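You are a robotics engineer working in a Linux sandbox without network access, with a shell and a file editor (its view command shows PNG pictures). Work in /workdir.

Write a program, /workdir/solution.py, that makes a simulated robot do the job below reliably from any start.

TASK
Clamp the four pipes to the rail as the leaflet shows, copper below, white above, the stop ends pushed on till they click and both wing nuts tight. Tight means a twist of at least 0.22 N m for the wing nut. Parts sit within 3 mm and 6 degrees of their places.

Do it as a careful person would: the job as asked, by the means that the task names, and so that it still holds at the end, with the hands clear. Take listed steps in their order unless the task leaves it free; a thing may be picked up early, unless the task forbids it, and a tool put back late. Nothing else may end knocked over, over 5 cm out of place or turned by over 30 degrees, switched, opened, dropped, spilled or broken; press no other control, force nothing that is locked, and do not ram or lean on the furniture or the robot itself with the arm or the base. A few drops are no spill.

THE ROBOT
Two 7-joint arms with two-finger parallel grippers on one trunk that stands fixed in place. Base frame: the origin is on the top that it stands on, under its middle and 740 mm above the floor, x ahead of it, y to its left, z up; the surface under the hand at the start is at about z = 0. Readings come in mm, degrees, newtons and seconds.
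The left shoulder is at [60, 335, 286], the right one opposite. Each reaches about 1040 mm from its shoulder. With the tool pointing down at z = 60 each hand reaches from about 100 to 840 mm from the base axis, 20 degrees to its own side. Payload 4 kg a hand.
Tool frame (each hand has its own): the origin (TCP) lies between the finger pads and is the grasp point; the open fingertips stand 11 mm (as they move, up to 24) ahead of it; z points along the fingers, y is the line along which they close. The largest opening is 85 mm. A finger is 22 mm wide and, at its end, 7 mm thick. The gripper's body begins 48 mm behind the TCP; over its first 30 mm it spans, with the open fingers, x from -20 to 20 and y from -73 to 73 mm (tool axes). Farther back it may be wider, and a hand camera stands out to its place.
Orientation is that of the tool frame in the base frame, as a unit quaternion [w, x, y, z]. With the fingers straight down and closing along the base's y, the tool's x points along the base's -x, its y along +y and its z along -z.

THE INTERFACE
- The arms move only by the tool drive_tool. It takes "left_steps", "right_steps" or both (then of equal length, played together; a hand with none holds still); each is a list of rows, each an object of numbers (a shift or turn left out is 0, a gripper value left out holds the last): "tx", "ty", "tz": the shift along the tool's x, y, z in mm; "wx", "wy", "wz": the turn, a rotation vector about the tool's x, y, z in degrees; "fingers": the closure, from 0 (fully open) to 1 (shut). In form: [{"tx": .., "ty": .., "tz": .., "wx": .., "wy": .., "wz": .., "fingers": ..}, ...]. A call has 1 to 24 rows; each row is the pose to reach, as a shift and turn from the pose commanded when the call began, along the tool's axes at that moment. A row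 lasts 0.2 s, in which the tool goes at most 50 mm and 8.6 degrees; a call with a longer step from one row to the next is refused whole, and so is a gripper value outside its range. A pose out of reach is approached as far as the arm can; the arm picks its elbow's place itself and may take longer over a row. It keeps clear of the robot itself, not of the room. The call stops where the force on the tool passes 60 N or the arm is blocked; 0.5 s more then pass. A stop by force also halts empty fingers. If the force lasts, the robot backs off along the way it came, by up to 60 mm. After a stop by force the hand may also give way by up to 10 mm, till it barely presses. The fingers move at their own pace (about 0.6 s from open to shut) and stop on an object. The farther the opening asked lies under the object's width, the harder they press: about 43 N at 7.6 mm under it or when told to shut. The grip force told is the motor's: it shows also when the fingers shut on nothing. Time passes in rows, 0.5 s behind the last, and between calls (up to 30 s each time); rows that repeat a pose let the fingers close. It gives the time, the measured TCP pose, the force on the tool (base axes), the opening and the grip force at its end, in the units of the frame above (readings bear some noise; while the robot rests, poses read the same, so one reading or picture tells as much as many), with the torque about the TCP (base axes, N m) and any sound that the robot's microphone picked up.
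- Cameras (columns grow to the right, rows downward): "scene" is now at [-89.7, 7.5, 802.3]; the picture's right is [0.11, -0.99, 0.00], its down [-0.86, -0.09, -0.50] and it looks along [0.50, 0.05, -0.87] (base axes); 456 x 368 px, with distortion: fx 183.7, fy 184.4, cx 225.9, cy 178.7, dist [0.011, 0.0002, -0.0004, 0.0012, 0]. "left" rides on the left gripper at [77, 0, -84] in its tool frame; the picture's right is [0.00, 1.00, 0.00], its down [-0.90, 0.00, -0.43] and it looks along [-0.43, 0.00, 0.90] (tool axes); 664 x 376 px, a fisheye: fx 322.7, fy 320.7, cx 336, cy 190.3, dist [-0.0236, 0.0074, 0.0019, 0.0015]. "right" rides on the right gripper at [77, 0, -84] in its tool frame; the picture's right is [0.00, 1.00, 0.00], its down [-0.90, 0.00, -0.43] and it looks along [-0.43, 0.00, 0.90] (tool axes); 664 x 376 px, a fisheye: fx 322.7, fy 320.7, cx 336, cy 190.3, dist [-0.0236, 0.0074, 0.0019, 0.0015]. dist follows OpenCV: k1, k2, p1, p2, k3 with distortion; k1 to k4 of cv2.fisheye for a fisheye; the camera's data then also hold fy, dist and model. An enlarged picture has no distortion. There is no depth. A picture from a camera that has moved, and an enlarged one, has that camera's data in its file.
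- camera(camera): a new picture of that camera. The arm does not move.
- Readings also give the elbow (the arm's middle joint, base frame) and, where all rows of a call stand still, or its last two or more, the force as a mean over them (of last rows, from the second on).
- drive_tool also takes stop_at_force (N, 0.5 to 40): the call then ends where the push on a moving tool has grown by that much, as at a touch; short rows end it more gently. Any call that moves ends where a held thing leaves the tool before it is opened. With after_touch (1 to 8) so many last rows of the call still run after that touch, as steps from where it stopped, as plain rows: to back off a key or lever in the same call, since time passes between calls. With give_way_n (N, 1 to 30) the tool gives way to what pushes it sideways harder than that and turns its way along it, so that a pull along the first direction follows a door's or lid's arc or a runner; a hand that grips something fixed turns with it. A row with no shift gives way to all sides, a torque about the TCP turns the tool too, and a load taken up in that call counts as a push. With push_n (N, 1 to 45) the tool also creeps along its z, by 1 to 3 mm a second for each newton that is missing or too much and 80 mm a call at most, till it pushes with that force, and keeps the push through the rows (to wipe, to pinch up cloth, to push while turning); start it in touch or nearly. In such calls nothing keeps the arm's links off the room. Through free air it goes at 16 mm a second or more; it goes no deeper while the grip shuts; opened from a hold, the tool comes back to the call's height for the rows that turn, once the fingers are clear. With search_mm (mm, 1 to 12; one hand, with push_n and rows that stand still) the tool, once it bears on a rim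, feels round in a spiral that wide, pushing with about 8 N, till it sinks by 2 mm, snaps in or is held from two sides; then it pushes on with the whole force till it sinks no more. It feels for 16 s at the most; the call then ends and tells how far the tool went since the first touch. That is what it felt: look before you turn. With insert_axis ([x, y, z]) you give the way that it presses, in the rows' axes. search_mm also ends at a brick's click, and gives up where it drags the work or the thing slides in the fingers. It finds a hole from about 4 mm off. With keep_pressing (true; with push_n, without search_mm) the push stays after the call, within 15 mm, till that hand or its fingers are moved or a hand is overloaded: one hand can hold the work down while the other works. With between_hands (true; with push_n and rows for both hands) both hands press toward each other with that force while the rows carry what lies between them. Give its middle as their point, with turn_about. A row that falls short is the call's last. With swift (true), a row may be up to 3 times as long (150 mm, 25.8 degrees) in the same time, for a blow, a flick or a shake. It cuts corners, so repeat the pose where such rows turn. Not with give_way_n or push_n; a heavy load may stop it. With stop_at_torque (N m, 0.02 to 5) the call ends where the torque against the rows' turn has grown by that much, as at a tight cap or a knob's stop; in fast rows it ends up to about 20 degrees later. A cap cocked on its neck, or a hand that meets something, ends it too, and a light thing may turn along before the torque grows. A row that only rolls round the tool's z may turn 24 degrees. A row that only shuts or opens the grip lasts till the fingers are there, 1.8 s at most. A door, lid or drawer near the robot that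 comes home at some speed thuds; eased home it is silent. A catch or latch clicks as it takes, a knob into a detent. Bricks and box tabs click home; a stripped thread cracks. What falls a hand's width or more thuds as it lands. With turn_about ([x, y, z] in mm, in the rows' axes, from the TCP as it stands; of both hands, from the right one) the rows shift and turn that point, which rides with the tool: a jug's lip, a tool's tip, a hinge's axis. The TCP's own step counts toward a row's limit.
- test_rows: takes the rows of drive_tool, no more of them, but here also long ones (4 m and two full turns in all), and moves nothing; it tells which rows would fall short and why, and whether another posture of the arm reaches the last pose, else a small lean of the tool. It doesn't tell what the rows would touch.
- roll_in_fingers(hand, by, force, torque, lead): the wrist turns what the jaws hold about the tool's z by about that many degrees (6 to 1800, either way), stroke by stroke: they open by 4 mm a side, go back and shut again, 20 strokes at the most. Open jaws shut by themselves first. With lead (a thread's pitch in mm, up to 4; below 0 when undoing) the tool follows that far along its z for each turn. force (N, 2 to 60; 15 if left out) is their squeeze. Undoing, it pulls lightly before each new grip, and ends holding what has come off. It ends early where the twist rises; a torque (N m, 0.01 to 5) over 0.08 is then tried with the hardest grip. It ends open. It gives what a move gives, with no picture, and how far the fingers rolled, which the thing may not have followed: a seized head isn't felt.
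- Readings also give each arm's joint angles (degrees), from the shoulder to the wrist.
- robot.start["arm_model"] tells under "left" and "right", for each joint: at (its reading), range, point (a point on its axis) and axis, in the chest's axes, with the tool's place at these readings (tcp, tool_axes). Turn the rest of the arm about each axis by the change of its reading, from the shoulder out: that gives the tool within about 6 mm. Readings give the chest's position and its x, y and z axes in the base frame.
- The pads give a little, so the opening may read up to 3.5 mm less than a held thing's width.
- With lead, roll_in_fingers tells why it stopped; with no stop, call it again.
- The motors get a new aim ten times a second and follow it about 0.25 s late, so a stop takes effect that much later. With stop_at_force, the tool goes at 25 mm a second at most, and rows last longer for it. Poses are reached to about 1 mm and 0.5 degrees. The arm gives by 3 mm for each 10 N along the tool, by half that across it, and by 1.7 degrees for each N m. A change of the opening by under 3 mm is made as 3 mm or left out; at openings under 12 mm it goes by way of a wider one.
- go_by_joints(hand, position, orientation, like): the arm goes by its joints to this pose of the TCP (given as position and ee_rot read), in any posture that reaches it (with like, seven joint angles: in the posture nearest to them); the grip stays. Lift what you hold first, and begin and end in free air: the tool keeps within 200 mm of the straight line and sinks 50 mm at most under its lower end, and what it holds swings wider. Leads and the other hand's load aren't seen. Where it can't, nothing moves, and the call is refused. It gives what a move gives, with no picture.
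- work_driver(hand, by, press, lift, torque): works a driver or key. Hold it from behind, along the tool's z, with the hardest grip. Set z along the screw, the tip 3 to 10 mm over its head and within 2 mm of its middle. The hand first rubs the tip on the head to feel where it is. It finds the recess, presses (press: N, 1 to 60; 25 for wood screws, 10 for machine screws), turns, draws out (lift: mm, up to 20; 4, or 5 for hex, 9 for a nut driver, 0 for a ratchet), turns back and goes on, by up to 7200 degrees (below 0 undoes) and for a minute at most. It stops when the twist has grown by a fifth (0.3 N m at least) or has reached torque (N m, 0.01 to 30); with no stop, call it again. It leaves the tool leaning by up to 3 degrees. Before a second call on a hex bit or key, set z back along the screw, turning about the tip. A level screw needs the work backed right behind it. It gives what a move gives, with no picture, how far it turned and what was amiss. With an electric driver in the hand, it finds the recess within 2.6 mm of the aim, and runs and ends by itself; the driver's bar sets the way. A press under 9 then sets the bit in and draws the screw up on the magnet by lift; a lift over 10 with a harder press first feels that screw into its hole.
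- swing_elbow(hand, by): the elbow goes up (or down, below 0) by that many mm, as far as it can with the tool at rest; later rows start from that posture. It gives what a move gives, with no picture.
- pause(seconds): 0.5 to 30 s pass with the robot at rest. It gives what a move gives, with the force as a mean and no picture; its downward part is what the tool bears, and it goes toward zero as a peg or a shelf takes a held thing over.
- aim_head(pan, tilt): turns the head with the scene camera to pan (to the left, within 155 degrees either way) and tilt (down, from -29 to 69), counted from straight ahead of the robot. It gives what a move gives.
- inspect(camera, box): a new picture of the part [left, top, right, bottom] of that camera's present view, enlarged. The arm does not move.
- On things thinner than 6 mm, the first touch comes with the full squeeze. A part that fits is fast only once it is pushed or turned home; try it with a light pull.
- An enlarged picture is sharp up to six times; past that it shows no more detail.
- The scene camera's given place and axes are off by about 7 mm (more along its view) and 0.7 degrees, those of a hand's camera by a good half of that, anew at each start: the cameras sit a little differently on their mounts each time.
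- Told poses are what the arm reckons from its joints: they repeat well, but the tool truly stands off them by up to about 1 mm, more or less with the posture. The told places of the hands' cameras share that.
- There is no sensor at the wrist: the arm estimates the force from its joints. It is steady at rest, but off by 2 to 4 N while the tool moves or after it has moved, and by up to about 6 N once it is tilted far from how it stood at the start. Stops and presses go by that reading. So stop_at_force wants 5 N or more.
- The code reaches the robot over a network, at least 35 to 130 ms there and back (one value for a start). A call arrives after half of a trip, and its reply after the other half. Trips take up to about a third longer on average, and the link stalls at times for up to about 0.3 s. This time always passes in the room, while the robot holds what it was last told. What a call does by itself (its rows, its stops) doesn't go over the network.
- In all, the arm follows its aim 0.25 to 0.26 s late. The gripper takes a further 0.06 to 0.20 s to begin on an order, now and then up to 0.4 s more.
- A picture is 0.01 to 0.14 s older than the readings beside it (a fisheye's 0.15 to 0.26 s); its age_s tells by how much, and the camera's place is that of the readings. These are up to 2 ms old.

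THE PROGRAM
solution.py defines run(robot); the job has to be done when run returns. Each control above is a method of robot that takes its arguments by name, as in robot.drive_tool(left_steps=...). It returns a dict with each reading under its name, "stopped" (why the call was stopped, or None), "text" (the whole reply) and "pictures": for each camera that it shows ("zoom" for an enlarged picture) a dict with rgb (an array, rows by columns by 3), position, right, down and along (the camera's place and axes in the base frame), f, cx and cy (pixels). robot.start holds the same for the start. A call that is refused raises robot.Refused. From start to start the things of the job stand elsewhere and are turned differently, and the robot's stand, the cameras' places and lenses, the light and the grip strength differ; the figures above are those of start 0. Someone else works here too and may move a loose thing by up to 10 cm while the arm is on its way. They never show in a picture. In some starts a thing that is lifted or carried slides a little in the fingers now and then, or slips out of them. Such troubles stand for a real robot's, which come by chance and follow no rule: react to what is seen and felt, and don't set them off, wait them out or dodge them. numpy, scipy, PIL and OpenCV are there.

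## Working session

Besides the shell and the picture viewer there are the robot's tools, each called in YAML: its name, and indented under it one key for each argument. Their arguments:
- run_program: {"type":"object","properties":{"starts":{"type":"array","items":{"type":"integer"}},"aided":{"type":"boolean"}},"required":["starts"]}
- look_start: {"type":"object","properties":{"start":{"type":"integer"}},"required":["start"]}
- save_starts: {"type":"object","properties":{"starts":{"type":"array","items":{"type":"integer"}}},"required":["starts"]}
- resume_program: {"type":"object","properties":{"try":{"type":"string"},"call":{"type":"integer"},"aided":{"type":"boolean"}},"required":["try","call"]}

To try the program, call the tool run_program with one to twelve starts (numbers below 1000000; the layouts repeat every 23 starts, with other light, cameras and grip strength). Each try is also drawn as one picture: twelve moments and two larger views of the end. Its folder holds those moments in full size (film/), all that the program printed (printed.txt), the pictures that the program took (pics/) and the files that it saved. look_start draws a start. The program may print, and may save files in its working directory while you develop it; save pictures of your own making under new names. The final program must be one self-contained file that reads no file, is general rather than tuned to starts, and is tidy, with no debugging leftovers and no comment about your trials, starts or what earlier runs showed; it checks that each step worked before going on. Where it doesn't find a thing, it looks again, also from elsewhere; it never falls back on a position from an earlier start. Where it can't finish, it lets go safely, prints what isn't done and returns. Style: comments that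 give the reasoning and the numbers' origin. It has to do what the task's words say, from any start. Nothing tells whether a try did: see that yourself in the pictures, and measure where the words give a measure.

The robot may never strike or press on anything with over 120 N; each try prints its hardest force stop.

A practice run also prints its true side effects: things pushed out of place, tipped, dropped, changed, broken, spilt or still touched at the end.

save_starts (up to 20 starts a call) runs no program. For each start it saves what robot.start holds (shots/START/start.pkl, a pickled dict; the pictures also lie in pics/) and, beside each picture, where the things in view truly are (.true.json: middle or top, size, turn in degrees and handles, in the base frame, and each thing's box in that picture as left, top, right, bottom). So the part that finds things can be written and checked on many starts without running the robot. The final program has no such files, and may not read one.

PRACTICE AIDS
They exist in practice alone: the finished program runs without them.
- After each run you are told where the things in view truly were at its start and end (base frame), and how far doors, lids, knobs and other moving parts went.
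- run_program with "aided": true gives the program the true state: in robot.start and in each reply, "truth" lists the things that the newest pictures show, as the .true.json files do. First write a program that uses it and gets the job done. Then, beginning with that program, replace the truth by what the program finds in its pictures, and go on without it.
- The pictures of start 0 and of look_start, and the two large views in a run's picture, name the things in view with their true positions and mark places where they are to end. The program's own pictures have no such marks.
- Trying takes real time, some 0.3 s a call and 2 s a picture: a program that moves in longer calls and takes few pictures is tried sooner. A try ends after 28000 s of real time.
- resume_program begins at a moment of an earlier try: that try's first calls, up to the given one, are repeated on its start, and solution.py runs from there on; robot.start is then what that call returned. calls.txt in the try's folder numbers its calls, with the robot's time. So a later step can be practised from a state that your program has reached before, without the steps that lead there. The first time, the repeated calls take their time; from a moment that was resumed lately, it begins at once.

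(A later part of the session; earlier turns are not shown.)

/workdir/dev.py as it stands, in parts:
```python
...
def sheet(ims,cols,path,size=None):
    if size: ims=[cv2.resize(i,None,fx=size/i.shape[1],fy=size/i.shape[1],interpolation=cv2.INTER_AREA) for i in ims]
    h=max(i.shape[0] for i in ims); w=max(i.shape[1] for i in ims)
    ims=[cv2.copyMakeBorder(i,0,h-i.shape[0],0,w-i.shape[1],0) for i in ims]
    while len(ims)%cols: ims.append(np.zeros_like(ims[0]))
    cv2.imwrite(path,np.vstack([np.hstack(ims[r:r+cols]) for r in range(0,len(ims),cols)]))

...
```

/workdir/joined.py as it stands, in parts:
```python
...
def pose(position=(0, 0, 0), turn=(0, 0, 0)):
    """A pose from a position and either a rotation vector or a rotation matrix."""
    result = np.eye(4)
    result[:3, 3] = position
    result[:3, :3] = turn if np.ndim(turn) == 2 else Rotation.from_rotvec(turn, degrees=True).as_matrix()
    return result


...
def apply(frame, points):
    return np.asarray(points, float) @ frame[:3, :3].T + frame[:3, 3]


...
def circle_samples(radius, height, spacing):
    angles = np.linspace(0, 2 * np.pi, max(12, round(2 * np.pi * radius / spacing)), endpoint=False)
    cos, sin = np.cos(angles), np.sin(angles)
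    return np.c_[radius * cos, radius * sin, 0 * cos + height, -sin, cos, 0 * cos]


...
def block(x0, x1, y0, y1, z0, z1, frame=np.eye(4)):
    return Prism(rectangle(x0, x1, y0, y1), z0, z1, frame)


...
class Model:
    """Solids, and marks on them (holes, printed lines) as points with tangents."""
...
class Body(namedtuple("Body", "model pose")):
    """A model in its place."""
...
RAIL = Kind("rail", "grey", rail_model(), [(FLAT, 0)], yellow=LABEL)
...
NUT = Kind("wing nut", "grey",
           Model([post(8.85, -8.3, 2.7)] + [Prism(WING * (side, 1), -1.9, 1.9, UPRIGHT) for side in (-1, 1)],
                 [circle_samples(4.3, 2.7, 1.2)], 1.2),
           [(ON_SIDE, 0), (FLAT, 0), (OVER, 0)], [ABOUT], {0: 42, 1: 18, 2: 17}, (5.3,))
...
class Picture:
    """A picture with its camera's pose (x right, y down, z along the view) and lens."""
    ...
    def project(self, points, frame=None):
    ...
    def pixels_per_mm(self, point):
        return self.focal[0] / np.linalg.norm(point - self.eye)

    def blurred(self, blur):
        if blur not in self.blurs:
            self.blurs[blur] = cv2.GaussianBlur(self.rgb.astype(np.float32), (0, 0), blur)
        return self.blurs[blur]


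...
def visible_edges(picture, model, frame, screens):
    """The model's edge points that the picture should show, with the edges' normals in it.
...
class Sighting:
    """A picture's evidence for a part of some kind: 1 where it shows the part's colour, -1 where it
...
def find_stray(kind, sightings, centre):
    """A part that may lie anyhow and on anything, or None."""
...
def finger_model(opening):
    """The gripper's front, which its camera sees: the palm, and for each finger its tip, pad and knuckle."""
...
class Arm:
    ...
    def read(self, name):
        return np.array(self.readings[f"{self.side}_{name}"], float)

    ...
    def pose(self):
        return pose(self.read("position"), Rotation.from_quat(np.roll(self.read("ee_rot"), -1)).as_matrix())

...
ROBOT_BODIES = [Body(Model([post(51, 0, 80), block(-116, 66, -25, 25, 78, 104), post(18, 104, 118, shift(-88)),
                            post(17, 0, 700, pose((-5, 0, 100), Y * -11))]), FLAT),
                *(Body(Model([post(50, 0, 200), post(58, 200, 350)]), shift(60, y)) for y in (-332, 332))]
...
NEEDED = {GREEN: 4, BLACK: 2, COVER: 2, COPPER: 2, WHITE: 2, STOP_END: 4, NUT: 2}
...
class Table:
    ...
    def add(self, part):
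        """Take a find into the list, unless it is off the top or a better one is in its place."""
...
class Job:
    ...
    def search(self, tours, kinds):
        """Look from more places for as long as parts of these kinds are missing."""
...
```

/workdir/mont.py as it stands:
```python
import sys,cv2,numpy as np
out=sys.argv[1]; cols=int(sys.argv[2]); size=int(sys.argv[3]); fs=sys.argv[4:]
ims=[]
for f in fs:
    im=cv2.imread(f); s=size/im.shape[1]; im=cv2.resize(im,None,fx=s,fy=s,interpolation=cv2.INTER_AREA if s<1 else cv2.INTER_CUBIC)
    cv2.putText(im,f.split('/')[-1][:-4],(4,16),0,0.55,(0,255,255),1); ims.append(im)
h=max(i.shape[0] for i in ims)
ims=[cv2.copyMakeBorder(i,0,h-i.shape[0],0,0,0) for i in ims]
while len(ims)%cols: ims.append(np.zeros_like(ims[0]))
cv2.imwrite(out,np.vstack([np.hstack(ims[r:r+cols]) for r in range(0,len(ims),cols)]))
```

```bash
cd /workdir && grep -v -e stroke -e '  push' runs/038_start19/printed.txt | sed 's/np.float32//g;s/np.float64//g' | cut -c1-170 | awk '/SAVED 6/{exit} 1' | head -120
```

```text
   ?? 44 left hand would fall short: row 8, 9, 10, 11, 12, 13, 14, 15, 16, 17, 18, 19 (row 8: joint 6, 7 at its end (1 is at the shoulder); short by 2.0 mm and 3.0 degree
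   ?? 45 left hand would fall short: row 4, 5, 6, 7, 8, 9, 10, 11, 12 (row 4: joint 6, 7 at its end (1 is at the shoulder); short by 15.0 mm and 21.0 degrees; no clear po
   ?? 46 left hand would fall short: row 7, 8, 9, 10, 11, 12, 13, 14, 15 (row 7: joint 6, 7 at its end (1 is at the shoulder); short by 44.0 mm and 21.0 degrees; no clear
   ?? 47 left hand would fall short: row 4 (row 4: joint 4 at its end (1 is at the shoulder); short by 43.0 mm and 21.0 degrees; no clear posture reaches the last pose fr
   ?? 48 left hand would fall short: row 5, 6, 7, 8 (row 5: joint 6 at its end (1 is at the shoulder); short by 44.0 mm and 22.0 degrees; no clear posture reaches the las
[92 170s] cal [ 2.4  -0.91  7.58 -0.02  0.44  0.1 ] [ 416.23 -148.7    -0.04    0.      0.    134.99]
[92 170s] cal [ 1.5  -5.53  0.08 -0.13  0.23  0.03] [ 415.93 -147.88   -0.23    0.      0.    135.15]
[92 170s]   green clamp half [393. 121.  10.] 0.84
[92 170s]   green clamp half [228.  70.  10.] 0.74
[92 170s]   cover [266. 206.  16.] 0.83
[92 170s]   black clamp [319.  28.  22.] 0.83
[92 170s]   stop end [ 638. -125.   14.] 0.82
[92 170s]   stop end [528. -23.  14.] 0.78
[92 170s]   stop end [ 359. -259.   14.] 0.86
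[92 170s]   wing nut [585. -68.   9.] 0.91
[92 170s]   green clamp half [172. -82.  10.] 0.82
[92 170s]   green clamp half [111. 198.  10.] 0.73
[92 170s]   cover [224. 259.  16.] 0.94
[92 170s]   black clamp [ 247. -175.   22.] 0.77
[92 170s]   stop end [ 278. -265.   14.] 0.87
[92 170s]   wing nut [-214.  130.   13.] 0.25
[92 170s]   copper pipe [ 658. -342.   25.] 0.76
[92 170s]   copper pipe [ 611. -305.   25.] 0.76
[92 170s]   white pipe [ 705. -380.   25.] 0.85
[92 170s]   wing nut [465. -80.   9.] 0.8
[92 170s]   wing nut [570.  49.  13.] 0.23
[92 170s]   white pipe [ 751. -419.   25.] 0.72
SAVED 0 call 92 cpu 62 wall 269
[95 184s] examine green clamp half 0.99 [ 1.69 -0.98 -0.    0.    0.    0.49]
[95 184s] pick right green clamp half 2.74 [420.57 136.29  30.93] [-151.94    0.  ] 50 True
[99 192s]   short 0.17 [-4.   0.8  0.6]
[104 198s] in hand green clamp half 0.98 [-1.21 -0.11  2.17 -0.   -0.4   0.  ] 30
[106 202s]   entry [0. 0.] -0.51 [-2.7 -0.2 -0.4]
[107 208s]   seat 0.19 [-0.9  1.  -0.1]
[112 212s] review green clamp half 0.79 1.0 [-1.22  0.17  0.15  0.48  0.49 -0.14]
SAVED 1 call 112 cpu 71 wall 314
[115 219s] examine green clamp half 0.93 [-1.21  1.07 -0.    0.   -0.    0.42]
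[115 219s] pick right green clamp half 2.78 [241.73  98.84  30.93] [-118.05    0.  ] 50 True
[119 226s]   short 0.07 [-1.1  1.1  0.1]
[124 231s] in hand green clamp half 0.77 [-0.94 -0.59  1.46 -0.   -0.58  0.  ] 30
[126 235s]   entry [0. 0.] 0.22 [-2.   1.6 -0.4]
[127 240s]   seat 0.12 [-1.9  2.7  0.4]
[132 244s] review green clamp half 0.8 1.0 [ 0.09 -0.44  0.21  0.54  0.57 -0.69]
SAVED 2 call 132 cpu 77 wall 348
[132 244s] clear black clamp [193.51 -55.72  22.04]
[135 247s] examine black clamp 0.93 [ 1.45 -1.32 -0.    0.   -0.    0.7 ]
[135 247s] pick right black clamp 12.28 [316.87  27.38  45.93] [-132.04    0.  ] 50 False
[139 253s]   short 0.07 [-1.2  1.  -0.9]
[141 257s] set down 6.96 [440.  70.  22.] [-120.   -0.]
[144 260s] in hand black clamp 0.93 [-0.66 -0.13  1.25 -0.   -0.55 -0.  ] 30
[146 265s]   short 0.37 [-0.7  1.7  0.7]
[151 276s] examine copper pipe 0.88 [-1.38  1.24 -0.    0.   -0.   -0.  ]
[151 276s] pick right copper pipe 0.98 [ 612.98 -304.37   38.19] [-128.34    0.  ] 42 True
[155 286s]   short 0.41 [-1.8  1.5  0.5]
[160 293s] in hand copper pipe 1.0 [ 0.   -0.03  1.59 -0.    0.29 -0.  ] 22
[162 297s]   seat 0.13 [-2.7  0.1 -2. ]
[167 303s] review copper pipe 0.9 0.84 [ 0.41 -0.78  0.   -0.   -0.   -0.19]
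SAVED 3 call 167 cpu 85 wall 413
[170 312s] examine copper pipe 0.85 [ 0.34  1.2  -0.   -0.   -0.   -0.24]
[170 312s] pick right copper pipe 1.25 [ 659.05 -342.68   38.19] [-128.5    0. ] 42 True
[174 321s]   short -0.19 [-2.5  0.2 -0.3]
[179 328s] in hand copper pipe 0.99 [-0.    0.01  1.22  0.   -0.05 -0.  ] 22
[181 332s]   seat -0.12 [-2.1  0.1 -0.2]
[186 338s] review copper pipe 0.86 0.78 [-1.05 -0.67  0.   -0.   -0.   -0.08]
SAVED 4 call 186 cpu 90 wall 447
[189 345s] examine stop end 0.88 [-0.   -0.7   2.43  0.92 -0.   -0.  ]
[189 345s] pick right stop end 6.78 [532.81 -30.95  26.  ] [-55.97 -45.  ] 50 False
[194 354s]   short 0.2 [-3.1 -0.5 -1.8]
[196 357s] set down 4.27 [335.  105.   14.8] [ 0. 45.]
[200 366s] in hand stop end 0.96 [-0.86 -0.01 -0.08  0.   -0.83  0.  ] 30
[202 371s]   short -0.7 [-0.8  1.6 -2.2]
[210 386s] examine stop end 0.9 [-1.81  3.7  -0.    0.   -0.    0.53]
[210 386s] pick left stop end 2.28 [336.81 108.7   27.72] [-180.53    0.  ] 50 True
[214 393s]   short -0.12 [-0.3  0.1  0.7]
[219 398s] in hand stop end 0.87 [ 0.6   0.11 -0.57 -0.    0.14  0.  ] 30
[226 412s] in hand stop end 0.85 [ 0.44  0.15 -0.56 -0.    0.1  -0.  ] 30
[230 421s]   mouth [0. 0.] 0.7 [-0.3  0.1  0.9]
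   !! 242 drive_tool snap None
   ~~ 245 time_s: 438.1 left_position: [342.7, -38.6, 162.0] left_ee_rot: [-0.003, 0.924, -0.383, -0.003] left_wrist_force: [-1.0, 1.2, 1.5] left_moment: [-0.15, -0.08, -
[256 457s] review stop end 0.8 0.84 [ 0.08 -0.11 -0.    0.   -0.    0.1 ]
[256 457s] review copper pipe 0.77 0.71 [-0.75 -0.69 -0.    0.   -0.    0.25]
SAVED 5 call 256 cpu 100 wall 593
[259 465s] examine stop end 0.99 [ -0.    -1.71   3.26 -88.57   0.    -0.  ]
[259 465s] pick right stop end 6.78 [ 359.85 -267.22   26.  ] [-249.26   45.  ] 50 False
[263 472s]   short 0.2 [-2.8  0.1 -0.2]
[265 475s] set down 5.75 [335.  105.   14.8] [-210.  -45.]
[269 484s] in hand stop end 0.97 [-0.31 -0.02 -0.15 -0.   -0.81  0.  ] 29
[271 489s]   short -1.83 [-1.1  1.6 -0.3]
[280 505s] examine stop end 0.91 [-0.55  0.47  0.   -0.   -0.    0.05]
[280 505s] pick left stop end 4.22 [335.71 105.13  27.72] [-210.05    0.  ] 50 True
[284 512s]   short 0.58 [1.4 0.4 1.7]
[289 516s] in hand stop end 0.83 [ 0.3   0.23 -0.01 -0.    0.39 -0.  ] 29
[296 529s] in hand stop end 0.82 [ 0.09  0.23 -0.1  -0.    0.05 -0.  ] 29
[300 538s]   mouth [0. 0.] 0.47 [-0.8  0.9  2.1]
   !! 310 drive_tool snap None
[324 574s] review stop end 0.75 0.85 [ 0.25  0.97 -0.    0.   -0.   -0.02]
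[324 574s] review copper pipe 0.8 0.64 [-0.9   1.24 -0.   -0.   -0.   -0.07]
```

```bash
cd /workdir && grep -v -e stroke -e '  push' runs/038_start19/printed.txt | sed 's/np.float32//g;s/np.float64//g' | cut -c1-170 | awk '/SAVED 10/{f=1} f' | head -40; grep -h "SETBACK\|!!" runs/038_start*/printed.txt | grep -v snap; cd runs; python ../mont.py ../o.png 3 520 038_start17/fit_0742.jpg 038_start17/fit_0762.jpg 038_start17/fit_0790.jpg 038_start21/fit_0760.jpg 038_start21/fit_0792.jpg 038_start21/fit_0831.jpg
```

```text
SAVED 10 call 438 cpu 157 wall 997
[441 800s] examine stop end 0.92 [ -0.    -3.81   1.64 -85.5    0.    -0.  ]
[441 800s] pick right stop end 6.77 [ 627.06 -115.49   26.  ] [-34.02  45.  ] 50 False
[445 807s]   short 0.2 [-0.9  1.7 -1.3]
[447 810s] set down 3.0 [440.   70.   14.8] [-240.  -45.]
   !! 449 drive_tool thud stopped in row 20 (right hand): the held thing left the tool; the commanded pose is now the measured one
Setback: the stop end slipped out of the right hand.
[449 815s] SETBACK the stop end slipped out of the right hand
   !! 451 drive_tool thud, thud None
   !! 452 drive_tool thud, thud None
[459 827s] review stop end 0.29 0.86 [-8.12  0.5  -0.   -0.    0.    0.08]
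[459 827s] review white pipe 0.82 0.91 [-0.09 -0.68  0.    0.    0.   -0.33]
[468 840s] stray stop end [((0.27), (0.52)), ((0.24), (0.5)), ((0.22), (0.92)), ((0.21), (0.95)), ((0.2), (0.79))]
[554 1017s] stray stop end [((0.22), (0.82)), ((0.14), (0.73)), ((0.13), (0.75)), ((0.13), (0.75)), ((0.13), (0.68))]
[558 1040s] examine stop end 0.95 [  -0.      1.22   -1.56 -178.36    0.      0.  ]
[558 1040s] pick right stop end 6.78 [ 286.13 -269.1    26.  ] [-204.15   45.  ] 50 False
[562 1047s]   short -0.3 [-4.3  0.7  0.9]
[564 1051s] set down 2.92 [440.   70.   14.8] [-210.  -45.]
[568 1059s] in hand stop end 0.96 [-1.04 -0.09 -0.14 -0.   -1.    0.  ] 30
[570 1064s]   short -1.39 [-0.1  0.9  1.2]
[579 1079s] examine stop end 0.9 [-1.74  0.28  0.    0.   -0.    0.34]
[579 1079s] pick left stop end 1.01 [441.65  69.37  27.72] [-210.34    0.  ] 50 True
[583 1086s]   short 0.28 [ 1.3 -0.6  0.7]
[588 1091s] in hand stop end 0.87 [ 0.1   0.   -0.11 -0.    0.08 -0.  ] 30
[594 1102s] in hand stop end 0.85 [ 0.14  0.01 -0.19 -0.   -0.24 -0.  ] 30
[598 1110s]   mouth [0. 0.] -0.18 [0.3 0.6 1.4]
   !! 610 drive_tool snap None
[623 1145s] review stop end 0.81 1.0 [-0.62 -1.2  -0.    0.    0.    0.08]
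[623 1145s] review white pipe 0.71 0.88 [-1.27 -1.24 -0.    0.   -0.    0.07]
SAVED 11 call 623 cpu 255 wall 1460
[632 1162s] stray stop end [((0.21), (0.96)), ((0.18), (0.63)), ((0.18), (0.58)), ((0.15), (0.69)), ((0.13), (0.26))]
[722 1355s] stray stop end [((0.19), (0.48)), ((0.18), (0.64)), ((0.18), (0.58)), ((0.17), (0.76)), ((0.17), (0.75))]
[732 1384s] stray stop end [((0.23), (0.96)), ((0.18), (0.97)), ((0.15), (0.91)), ((0.15), (0.9)), ((0.15), (0.32))]
[823 1592s] stray stop end [((0.24), (0.7)), ((0.17), (0.76)), ((0.17), (0.75)), ((0.14), (0.72)), ((0.13), (0.08))]
[833 1622s] stray stop end [((0.16), (0.79)), ((0.16), (0.67)), ((0.13), (0.62)), ((0.11), (0.53)), ((0.1), (0.89))]
[920 1810s] stray stop end [((0.27), (0.61)), ((0.18), (0.74)), ((0.18), (0.74)), ((0.17), (0.77)), ((0.17), (0.75))]
Traceback (most recent call last):
  File "solution.py", line 2252, in run
    try: job.fit(kind,goal)
         ~~~~~~~^^^^^^^^^^^
[748 1261s] SETBACK the left hand closed to 0 mm instead of 42
[1154 2373s] SETBACK no wing nut could be got ready
SETBACK TEST TIME LIMIT
[90 175s] SETBACK the green clamp half has shifted in the left hand
   !! 449 drive_tool thud stopped in row 20 (right hand): the held thing left the tool; the commanded pose is now the measured one
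[449 815s] SETBACK the stop end slipped out of the right hand
   !! 451 drive_tool thud, thud None
   !! 452 drive_tool thud, thud None
SETBACK no stop end is in sight and within reach
   !! 368 drive_tool None stopped in row 4 (right hand): the held thing left the tool; the commanded pose is now the measured one
[368 608s] SETBACK the white pipe slipped out of the right hand
[153 285s] SETBACK the right hand closed to 11 mm instead of 17
   !! 171 drive_tool None stopped in row 1 (right hand): the held thing left the tool; the commanded pose is now the measured one
[172 316s] SETBACK the right hand closed to 17 mm instead of 42
[197 368s] SETBACK the right hand closed to 28 mm instead of 42
[222 425s] SETBACK the right hand closed to 28 mm instead of 42
[247 486s] SETBACK the right hand closed to 28 mm instead of 42
[272 548s] SETBACK the right hand closed to 28 mm instead of 42
[766 1387s] SETBACK the left hand closed to 17 mm instead of 42
SETBACK TEST TIME LIMIT
   !! 622 drive_tool None stopped in row 3 (left hand): the held thing left the tool; the commanded pose is now the measured one
[622 1000s] SETBACK the wing nut slipped out of the left hand
```

View /workdir/o.png

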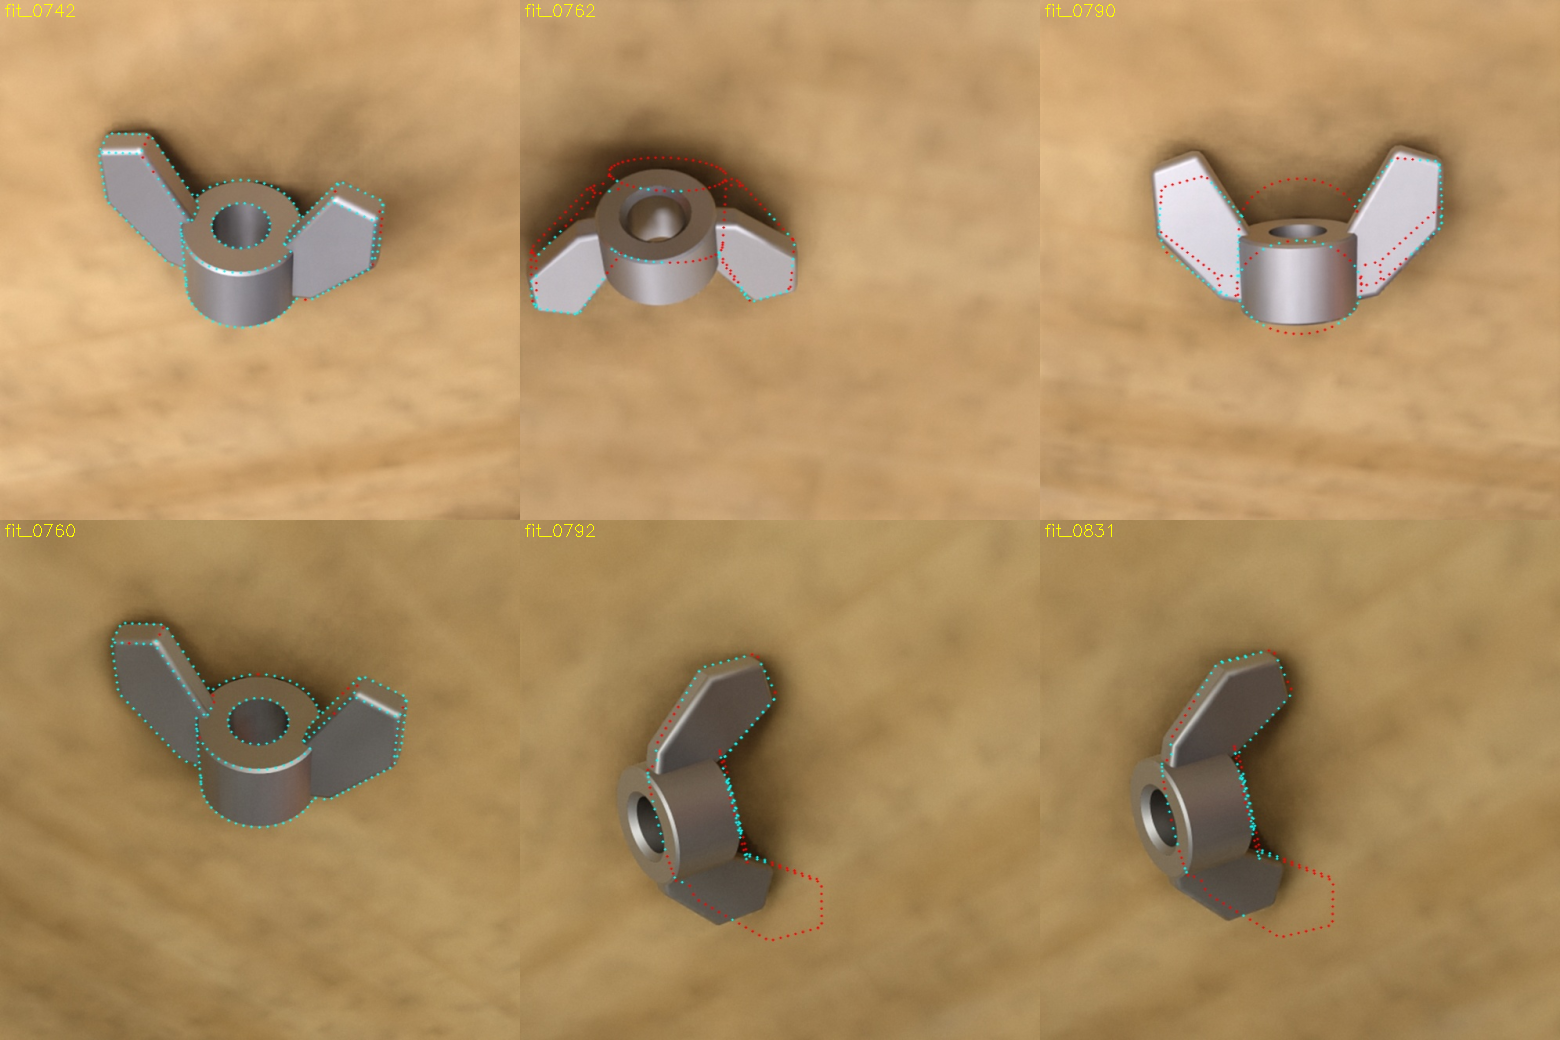

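```bash
cd /workdir && ls runs/038_start19 | grep -v -e fit_ -e sight_ -e state_; sed -n '444,452p' runs/038_start19/calls.txt | cut -c1-420; echo; grep -v -e stroke -e '  push' runs/038_start21/printed.txt | sed 's/np.float32//g;s/np.float64//g' | cut -c1-150 | awk '/SAVED 2 /{f=1} /SAVED 3 /{exit} f' | head -60; grep -B6 -A8 "has shifted" runs/038_start18/printed.txt runs/038_start19/printed.txt runs/038_start20/printed.txt| cut -c1-170 | head -30
```

```text
calls.txt
film
film.png
pics
printed.txt
solution.py
444 803.2 s drive_tool
445 806.9 s drive_tool
446 808.1 s drive_tool
447 809.5 s drive_tool
448 810.8 s test_rows
449 815.2 s drive_tool
450 816.1 s drive_tool
451 817.1 s drive_tool
452 818.3 s drive_tool

SAVED 2 call 127 cpu 73 wall 337
[127 233s] clear stop end [152.54 -79.07  14.41]
[130 238s] examine stop end 0.9 [ 0.   -4.14  1.72  3.71  0.   -0.  ]
[130 238s] pick right stop end 7.05 [356.47  91.78  26.  ] [-234.1  -45. ] 50 False
[134 246s]   short -1.0 [4.8 3.2 1.8]
[136 248s] set down 10.49 [650.  -35.   14.8] [-60.  45.]
[140 257s] in hand stop end 0.92 [ 0.81  0.04 -0.77  0.    1.21  0.  ] 30
[142 262s]   short 0.21 [4.8 3.5 2.1]
[144 264s] clear wing nut [143.47  17.24   9.23]
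[147 273s] examine wing nut 0.9 [ 1.26 -0.07  0.95  0.05  1.15 -1.87]
[147 273s] pick right wing nut 24.67 [304.03  17.63  27.64] [-94.91  30.  ] 25 False
[151 282s]   short 0.06 [3.1 1.7 1.8]
Setback: the right hand closed to 11 mm instead of 17.
[153 285s] SETBACK the right hand closed to 11 mm instead of 17
[163 296s] review copper pipe 0.13 0.0 [16.29 -1.31 -0.    0.    0.   -0.13]
[163 296s] clear wing nut [149.21  16.99   9.23]
[166 303s] examine wing nut 0.92 [  3.23   1.27   0.83  10.12 -25.58   3.58]
[166 303s] pick right wing nut 23.28 [291.53  12.9   26.14] [-5.02 30.  ] 62 False
[170 314s]   short 0.46 [0.1 1.6 1.5]
   !! 171 drive_tool None stopped in row 1 (right hand): the held thing left the tool; the commanded pose is now the measured one
Setback: the right hand closed to 17 mm instead of 42.
[172 316s] SETBACK the right hand closed to 17 mm instead of 42
[182 327s] review copper pipe 0.16 0.0 [16.31 -0.82 -0.   -0.   -0.    0.09]
[191 340s] stray wing nut [((0.78), (0.88)), ((0.78), (0.88)), ((0.78), (0.88)), ((0.78), (0.88)), ((0.78), (0.88))]
[191 340s] clear wing nut [145.39  -4.63   8.94]
[191 340s] pick right wing nut 6.43 [317.6   33.2   27.98] [-78.44  15.  ] 62 False
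[195 365s]   short 0.42 [0.2 1.6 1.1]
Setback: the right hand closed to 28 mm instead of 42.
[197 368s] SETBACK the right hand closed to 28 mm instead of 42
[207 378s] review copper pipe 0.17 0.0 [16.47 -1.13  0.   -0.   -0.   -0.17]
[216 390s] stray wing nut [((0.78), (0.88)), ((0.78), (0.88)), ((0.78), (0.88)), ((0.78), (0.88)), ((0.78), (0.88))]
[216 390s] clear wing nut [143.92  -9.28   7.97]
[216 390s] pick right wing nut 7.37 [322.1   36.41  30.51] [-81.73  15.  ] 62 False
[220 422s]   short 0.09 [1.2 1.7 0.7]
Setback: the right hand closed to 28 mm instead of 42.
[222 425s] SETBACK the right hand closed to 28 mm instead of 42
[232 435s] review copper pipe 0.18 0.0 [ 3.76 -0.99 -0.    0.    0.   -0.16]
[241 447s] stray wing nut [((0.79), (0.87)), ((0.79), (0.83)), ((0.79), (0.83)), ((0.79), (0.83)), ((0.79), (0.83))]
[241 447s] clear wing nut [139.9  -13.88   9.45]
[241 447s] pick right wing nut 8.26 [327.5   44.1   32.41] [-83.28  30.  ] 62 False
[245 483s]   short 0.29 [2.9 2.1 0.1]
Setback: the right hand closed to 28 mm instead of 42.
[247 486s] SETBACK the right hand closed to 28 mm instead of 42
[257 496s] review copper pipe 0.15 0.0 [16.28 -1.32 -0.    0.    0.   -0.23]
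[266 509s] stray wing nut [((0.79), (0.84)), ((0.79), (0.84)), ((0.79), (0.84)), ((0.79), (0.84)), ((0.79), (0.84))]
[266 509s] clear wing nut [138.79 -21.14   9.57]
[266 509s] pick right wing nut 8.48 [333.5   48.43  32.53] [-83.53  30.  ] 62 False
[270 545s]   short -0.53 [2.1 2.8 1.6]
Setback: the right hand closed to 28 mm instead of 42.
[272 548s] SETBACK the right hand closed to 28 mm instead of 42
[282 557s] review copper pipe 0.16 0.0 [16.39 -1.25  0.   -0.   -0.   -0.07]
[291 570s] stray wing nut [((0.81), (0.85)), ((0.81), (0.85)), ((0.8), (0.85)), ((0.8), (0.85)), ((0.8), (0.85))]
[291 570s] clear wing nut [139.13 -28.48   9.77]
[291 570s] pick right wing nut 7.8 [333.39  40.    34.06] [-176.26  -15.  ] 41 False
[296 608s]   short 0.04 [0.  2.3 0.7]
[298 610s] set down 7.36 [370.   210.     8.83] [-180.    -28.34]
[301 613s] in hand wing nut 0.88 [-5.67 -2.56 -1.82  0.    1.27  0.  ] 11
[304 620s]   short 3.28 [1.1 2.2 0.8]
[309 629s] examine copper pipe 0.81 [ 0.89  0.12 -0.   -0.   -0.    0.4 ]
[309 629s] pick right copper pipe 0.97 [ 619.35 -224.34   38.19] [-135.28    0.  ] 42 True
runs/038_start18/printed.txt-[77 149s] review green clamp half 0.79 1.0 [ 0.01 -0.55  0.18  0.18 -0.46  0.22]
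runs/038_start18/printed.txt-SAVED 1 call 77 cpu 43 wall 232
runs/038_start18/printed.txt-[80 156s] examine green clamp half 0.9 [ 1.98 -2.87 -0.    0.   -0.   -4.42]
runs/038_start18/printed.txt-[80 156s] pick left green clamp half 3.54 [463.91 -34.29  33.22] [ 41.47 -30.  ] 50 True
runs/038_start18/printed.txt-[84 168s]   short 0.18 [0.8 2.9 0.7]
runs/038_start18/printed.txt-[90 175s] in hand green clamp half 0.4 [ -4.93   1.16   2.57   0.   -15.3   -0.  ] 30
runs/038_start18/printed.txt:Setback: the green clamp half has shifted in the left hand.
runs/038_start18/printed.txt:[90 175s] SETBACK the green clamp half has shifted in the left hand
runs/038_start18/printed.txt-[93 178s] set down 3.79 [300. 105.  10.] [ 30. -30.]
runs/038_start18/printed.txt-[96 180s] in hand green clamp half 0.33 [-2.07  1.27 -1.97  0.   -2.77 -0.  ] 30
runs/038_start18/printed.txt-[98 185s]   short 0.08 [0.6 2.4 0.7]
runs/038_start18/printed.txt-[106 192s] review green clamp half 0.25 0.0 [-0.94  0.52  0.    0.   -0.17 -2.31]
runs/038_start18/printed.txt-[110 200s] examine green clamp half 0.37 [  -3.84    0.5     0.      0.     -0.   -177.74]
runs/038_start18/printed.txt-[117 210s] examine green clamp half 0.94 [-0.7   0.2  -0.    0.   -0.    0.05]
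runs/038_start18/printed.txt-[117 210s] pick left green clamp half 3.53 [356.71 140.15  33.22] [-147.73   30.  ] 50 True
runs/038_start18/printed.txt-[121 218s]   short -0.32 [-0.5  2.5  1.8]
```

View /workdir/runs/038_start19/film.png

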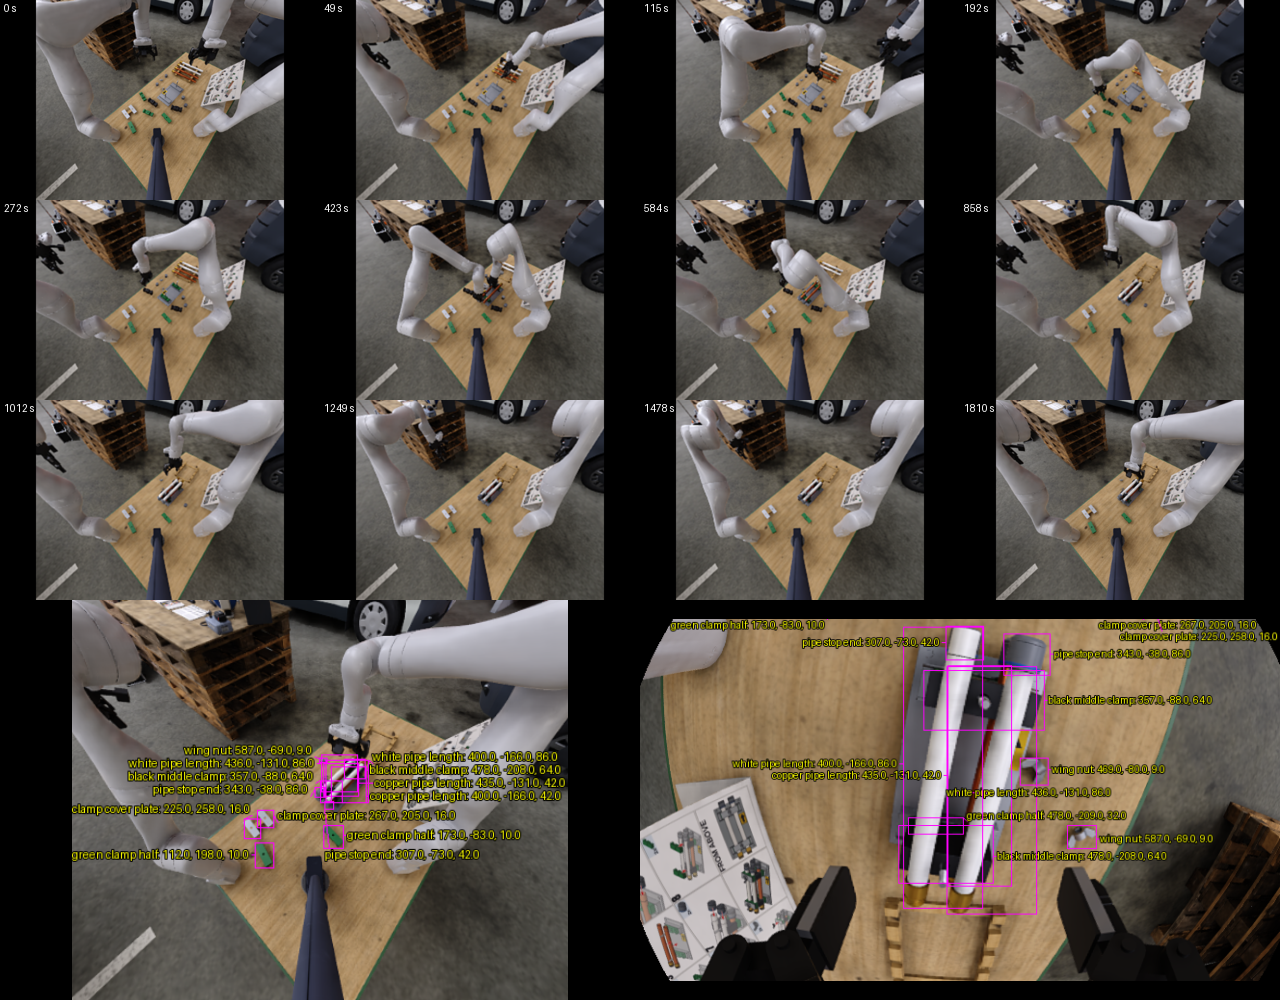

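```bash
cd /workdir && for f in runs/03[3-8]_start*/printed.txt; do awk -v F=$(basename $(dirname $f)) '/ pick /{p=$0; split($1,a,"["); n=a[2]} /left the tool|slipped out/{ if ($0 ~ /left the tool/ || ($0 ~ /SETBACK/ && last!=n)) {print F, "|", substr(p,1,110), "|", substr($0,1,75); last=n} }' $f; done; echo; echo slides; grep -h "in hand" runs/03[3-8]_start*/printed.txt | python3 -c "
import sys,re,numpy as np
n=0
for l in sys.stdin:
    m=re.search(r'in hand (.*?) ([\d.]+) \[(.*)\] (\d+)',l)
    if not m: continue
    v=np.array(m[3].split(),float); n+=1
    if np.hypot(v[0],v[2])>3.2 or abs(v[4])>4 or float(m[2])<.6: print(l.strip()[:120])
print(n)"; grep -c " pick " runs/03[3-8]_start*/printed.txt | awk -F: '{s+=$2} END{print s" picks"}'
```

```text
034_start4 | [630 955s] pick right cover 2.02 [280.81 208.5   38.43] [-163.24    0.  ] 40 True |    !! 639 drive_tool None stopped in row 7 (right hand): the held thing lef
034_start5 | [351 596s] pick right black clamp 0.27 [371.8  270.25  45.93] [-80.62   0.  ] 50 True |    !! 357 drive_tool None stopped in row 4 (right hand): the held thing lef
034_start7 | [656 1052s] pick right wing nut 6.52 [422.01  66.26  24.88] [ 1.63 45.  ] 62 False | [668 1073s] SETBACK the wing nut slipped out of the right hand
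034_start9 | [573 919s] pick right green clamp half 1.78 [126.82  42.78  30.93] [-123.41    0.  ] 50 True |    !! 579 drive_tool None stopped in row 4 (right hand): the held thing lef
035_start10 | [116 207s] pick right green clamp half 5.97 [175.08   1.42  33.22] [-144.05   30.  ] 50 True |    !! 122 drive_tool None stopped in row 4 (right hand): the held thing lef
035_start10 | [635 1066s] pick right cover 1.82 [171.35 195.35  38.43] [-137.49    0.  ] 40 True |    !! 644 drive_tool thud stopped in row 6 (right hand): the held thing lef
035_start10 | [657 1091s] pick right cover 0.89 [263.08  50.38  24.43] [-133.56    0.  ] 40 True |    !! 666 drive_tool None stopped in row 5 (right hand): the held thing lef
035_start13 | [108 191s] pick right green clamp half 2.85 [346.72 147.32  30.93] [-105.09    0.  ] 50 True |    !! 114 drive_tool None stopped in row 4 (right hand): the held thing lef
035_start13 | [606 970s] pick right green clamp half 1.4 [ 49.09 183.76  30.93] [-116.61    0.  ] 50 True |    !! 890 drive_tool thud stopped in row 12 (right hand): the held thing le
035_start14 | [290 490s] pick right black clamp 0.27 [433.74 239.57  45.93] [-213.33    0.  ] 50 True |    !! 296 drive_tool None stopped in row 4 (right hand): the held thing lef
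035_start14 | [467 779s] pick right white pipe 0.97 [ 677.61 -326.77   38.19] [-146.66    0.  ] 42 True |    !! 473 drive_tool None stopped in row 4 (right hand): the held thing lef
038_start19 | [441 800s] pick right stop end 6.77 [ 627.06 -115.49   26.  ] [-34.02  45.  ] 50 False |    !! 449 drive_tool thud stopped in row 20 (right hand): the held thing le
038_start20 | [362 596s] pick right white pipe 1.72 [ 768.3  -342.28   38.19] [-153.31    0.  ] 42 True |    !! 368 drive_tool None stopped in row 4 (right hand): the held thing lef
038_start21 | [166 303s] pick right wing nut 23.28 [291.53  12.9   26.14] [-5.02 30.  ] 62 False |    !! 171 drive_tool None stopped in row 1 (right hand): the held thing lef
038_start22 | [616 990s] pick left wing nut 6.28 [541.97 -20.09  24.96] [ 52.57 -45.  ] 62 False |    !! 622 drive_tool None stopped in row 3 (left hand): the held thing left

slides
[825 1375s] in hand wing nut 0.54 [-2.18 -0.32  2.01  0.    4.71 -0.  ] 41
[114 190s] in hand green clamp half 0.99 [-0.15  0.16  5.1   0.    3.08 -0.  ] 30
[208 367s] in hand stop end 0.68 [ 6.18 -0.35 -5.88 -0.   -2.33 -0.  ] 30
[181 298s] in hand stop end 0.83 [ 6.51 -1.21 -7.08  0.    1.79  0.  ] 30
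[301 478s] in hand stop end 0.98 [-1.14 -1.26  3.05 -0.    2.53  0.  ] 30
[429 680s] in hand white pipe 0.58 [-0.    0.12 -9.92  0.    5.9   0.  ] 22
[454 715s] in hand white pipe 0.98 [ 0.   -1.42  8.39 -0.   -1.52 -0.  ] 22
[477 751s] in hand white pipe 0.56 [-0.    0.21 -9.14  0.    7.19  0.  ] 22
[487 766s] in hand white pipe 0.98 [ 0.   -1.37  8.38 -0.   -1.59 -0.  ] 22
[511 805s] in hand white pipe 0.49 [-0.    0.26 -9.27  0.    7.87  0.  ] 22
[521 820s] in hand white pipe 1.0 [ 0.   -1.37  8.82 -0.   -1.8  -0.  ] 22
[544 857s] in hand white pipe 0.58 [-0.    0.36 -9.49  0.    6.95  0.  ] 22
[554 872s] in hand white pipe 1.0 [ 0.   -1.32 11.28 -0.   -1.75 -0.  ] 22
[577 909s] in hand white pipe 0.48 [-0.    0.52 -8.61  0.    7.82  0.  ] 22
[587 924s] in hand white pipe 0.98 [ 0.   -1.36 11.79 -0.   -1.55 -0.  ] 22
[611 962s] in hand white pipe 0.54 [-0.    0.28 -9.33  0.    7.28  0.  ] 22
[621 976s] in hand white pipe 1.0 [ 0.   -1.33  9.18 -0.   -1.02 -0.  ] 22
[644 1014s] in hand white pipe 0.52 [-0.    0.39 -9.21  0.    8.27  0.  ] 22
[654 1029s] in hand white pipe 1.0 [ 0.   -1.34  9.08 -0.   -1.18 -0.  ] 22
[601 952s] in hand green clamp half 0.98 [-1.46 -0.27  3.86 -0.    0.67  0.  ] 30
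[401 674s] in hand black clamp 0.99 [ 0.89 -0.09  4.12 -0.    0.28  0.  ] 30
[146 250s] in hand green clamp half 0.89 [-3.19  0.34  1.98  0.    0.3  -0.  ] 20
[125 224s] in hand copper pipe 0.98 [-0.   -0.27  3.83 -0.   -0.5   0.  ] 22
[662 1078s] in hand green clamp half 1.0 [ 0.49 -0.32  3.27 -0.    0.38 -0.  ] 30
[353 582s] in hand black clamp 0.95 [-2.48 -0.07  2.08 -0.    0.12  0.  ] 30
[90 175s] in hand green clamp half 0.4 [ -4.93   1.16   2.57   0.   -15.3   -0.  ] 30
[96 180s] in hand green clamp half 0.33 [-2.07  1.27 -1.97  0.   -2.77 -0.  ] 30
[573 919s] in hand cover 0.73 [-1.88  0.04  3.33 -0.   -2.59 -0.  ] 30
[201 347s] in hand stop end 0.9 [ 0.2  -0.1  -0.59  0.    5.67  0.  ] 30
[332 549s] in hand black clamp 0.92 [-0.51 -0.44  3.83 -0.    0.47  0.  ] 30
[605 982s] in hand cover 0.99 [ 0.85 -0.45  0.41 -0.   -4.03  0.  ] 30
[301 613s] in hand wing nut 0.88 [-5.67 -2.56 -1.82  0.    1.27  0.  ] 11
[144 243s] in hand black clamp 0.88 [-0.51 -0.3   4.12  0.    0.34 -0.  ] 30
638
551 picks
```

```bash
cd /workdir && cat > stray_dev.py <<'EOF'
exec(open('/workdir/dev.py').read())
import time
KN={k.name:k for k in [RAIL,*NEEDED]}
def loadsight(path):
    d=pickle.load(open(path,'rb')); p=Picture.__new__(Picture); vars(p).update(d['pic'],rgb=cv2.imdecode(d['png'],1),blurs={})
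    def M(n):
        if isinstance(n,int): return finger_model(n)
        if isinstance(n,str): return KN[n].model
        if n[0]=='robot': return ROBOT_BODIES[n[1]].model
        return Model([block(n[1][0],n[2][0],n[1][1],n[2][1],n[1][2],n[2][2])])
    return KN[d['kind']],d['point'],p,[(Body(M(n),q),c) for n,q,c in d['things']]
def groups(run):
    fs=sorted(glob.glob(f'/workdir/runs/{run}/sight_*.pkl')); out=[]
    for f in fs:
        n=int(f[-8:-4]); pt=pickle.load(open(f,'rb'))['point']
        if out and len(out[-1])<3 and n-out[-1][-1][0]<8 and np.allclose(pt,out[-1][-1][2]): out[-1].append((n,f,pt))
        else: out.append([(n,f,pt)])
    return [[f for _,f,_ in g] for g in out]
def crop(p,place,model,r=45,size=330):
    c=p.project(place[:3,3]); s=r*p.pixels_per_mm(place[:3,3]); k=size/(2*s)
    A=np.array([[k,0,size/2-k*c[0]],[0,k,size/2-k*c[1]]]); im=cv2.warpAffine(p.rgb[:,:,::-1].copy(),A,(size,size),flags=cv2.INTER_CUBIC)
    pts,_=visible_edges(p,model,place,[])
    for q in p.project(apply(place,pts))@A[:,:2].T+A[:,2]: cv2.circle(im,(int(q[0]*16),int(q[1]*16)),12,(255,255,0),-1,cv2.LINE_AA,4)
    return im
EOF
cat > t.py <<'EOF'
exec(open('/workdir/stray_dev.py').read())
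from scipy.spatial import ConvexHull
pts=np.vstack([NUT.model.points]+[circle_samples(8.85,z,.6)[:,:3] for z in (-8.3,2.7)])
H=ConvexHull(pts)
for cz in (-1.5,-0.6,0.5):
    com=np.array([0,0,cz]); out=set()
    for s,e in zip(H.simplices,H.equations):
        n=e[:3]; q=com-(com@n+e[3])*n; A=np.vstack([pts[s].T,np.ones(3)]); w=np.linalg.lstsq(A,np.r_[q,1],rcond=None)[0]
        if w.min()>-1e-6: out.add((*np.abs(n[:2]).round(2),round(-n[2],2),round(-e[3],1)))
    print(cz,sorted(o for o in out if abs(o[2])>.01 or o[0]>.3 or o[0]<.04))
ims=[]
for g in groups('038_start21')[:4]:
    S=[loadsight(f) for f in g]; kind,pt=S[0][:2]; t=time.time()
    part=find_stray(kind,[Sighting(p,kind,th) for _,_,p,th in S],pt); print(g[0],time.time()-t,part.pose[2,:3],part.pose[:3,3])
    ims+=[crop(p,part.pose,kind.model) for _,_,p,_ in S]
sheet(ims,3,'o.png')
EOF
python t.py
```

```text
-1.5 [(np.float64(0.0), np.float64(0.0), np.float64(-1.0), np.float64(12.7)), (np.float64(0.0), np.float64(0.0), np.float64(1.0), np.float64(8.3)), (np.float64(0.0), np.float64(0.82), np.float64(-0.57), np.float64(8.8)), (np.float64(0.02), np.float64(1.0), np.float64(0.0), np.float64(8.8)), (np.float64(0.32), np.float64(0.95), np.float64(0.0), np.float64(8.8)), (np.float64(0.34), np.float64(0.94), np.float64(-0.0), np.float64(8.8)), (np.float64(0.63), np.float64(0.5), np.float64(0.6), np.float64(12.1))]
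-0.6 [(np.float64(0.0), np.float64(0.0), np.float64(-1.0), np.float64(12.7)), (np.float64(0.0), np.float64(0.0), np.float64(1.0), np.float64(8.3)), (np.float64(0.0), np.float64(0.82), np.float64(-0.57), np.float64(8.8)), (np.float64(0.02), np.float64(1.0), np.float64(0.0), np.float64(8.8)), (np.float64(0.17), np.float64(0.92), np.float64(-0.35), np.float64(9.2)), (np.float64(0.32), np.float64(0.95), np.float64(0.0), np.float64(8.8)), (np.float64(0.34), np.float64(0.94), np.float64(-0.0), np.float64(8.8))]
0.5 [(np.float64(0.0), np.float64(0.0), np.float64(-1.0), np.float64(12.7)), (np.float64(0.0), np.float64(0.0), np.float64(1.0), np.float64(8.3)), (np.float64(0.0), np.float64(0.82), np.float64(-0.57), np.float64(8.8)), (np.float64(0.02), np.float64(1.0), np.float64(0.0), np.float64(8.8)), (np.float64(0.32), np.float64(0.95), np.float64(0.0), np.float64(8.8)), (np.float64(0.34), np.float64(0.94), np.float64(-0.0), np.float64(8.8))]
/workdir/runs/038_start21/sight_0185.pkl 10.62756085395813 [ 0.31  0.95 -0.01] [318.65  28.09   8.53]
/workdir/runs/038_start21/sight_0210.pkl 15.136391162872314 [0.3  0.95 0.01] [322.99  30.32   7.57]
/workdir/runs/038_start21/sight_0235.pkl 15.280661344528198 [ 0.27  0.96 -0.  ] [329.08  30.71   9.04]
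/workdir/runs/038_start21/sight_0260.pkl 14.755908012390137 [ 0.29  0.96 -0.01] [335.02  35.02   9.16]
```

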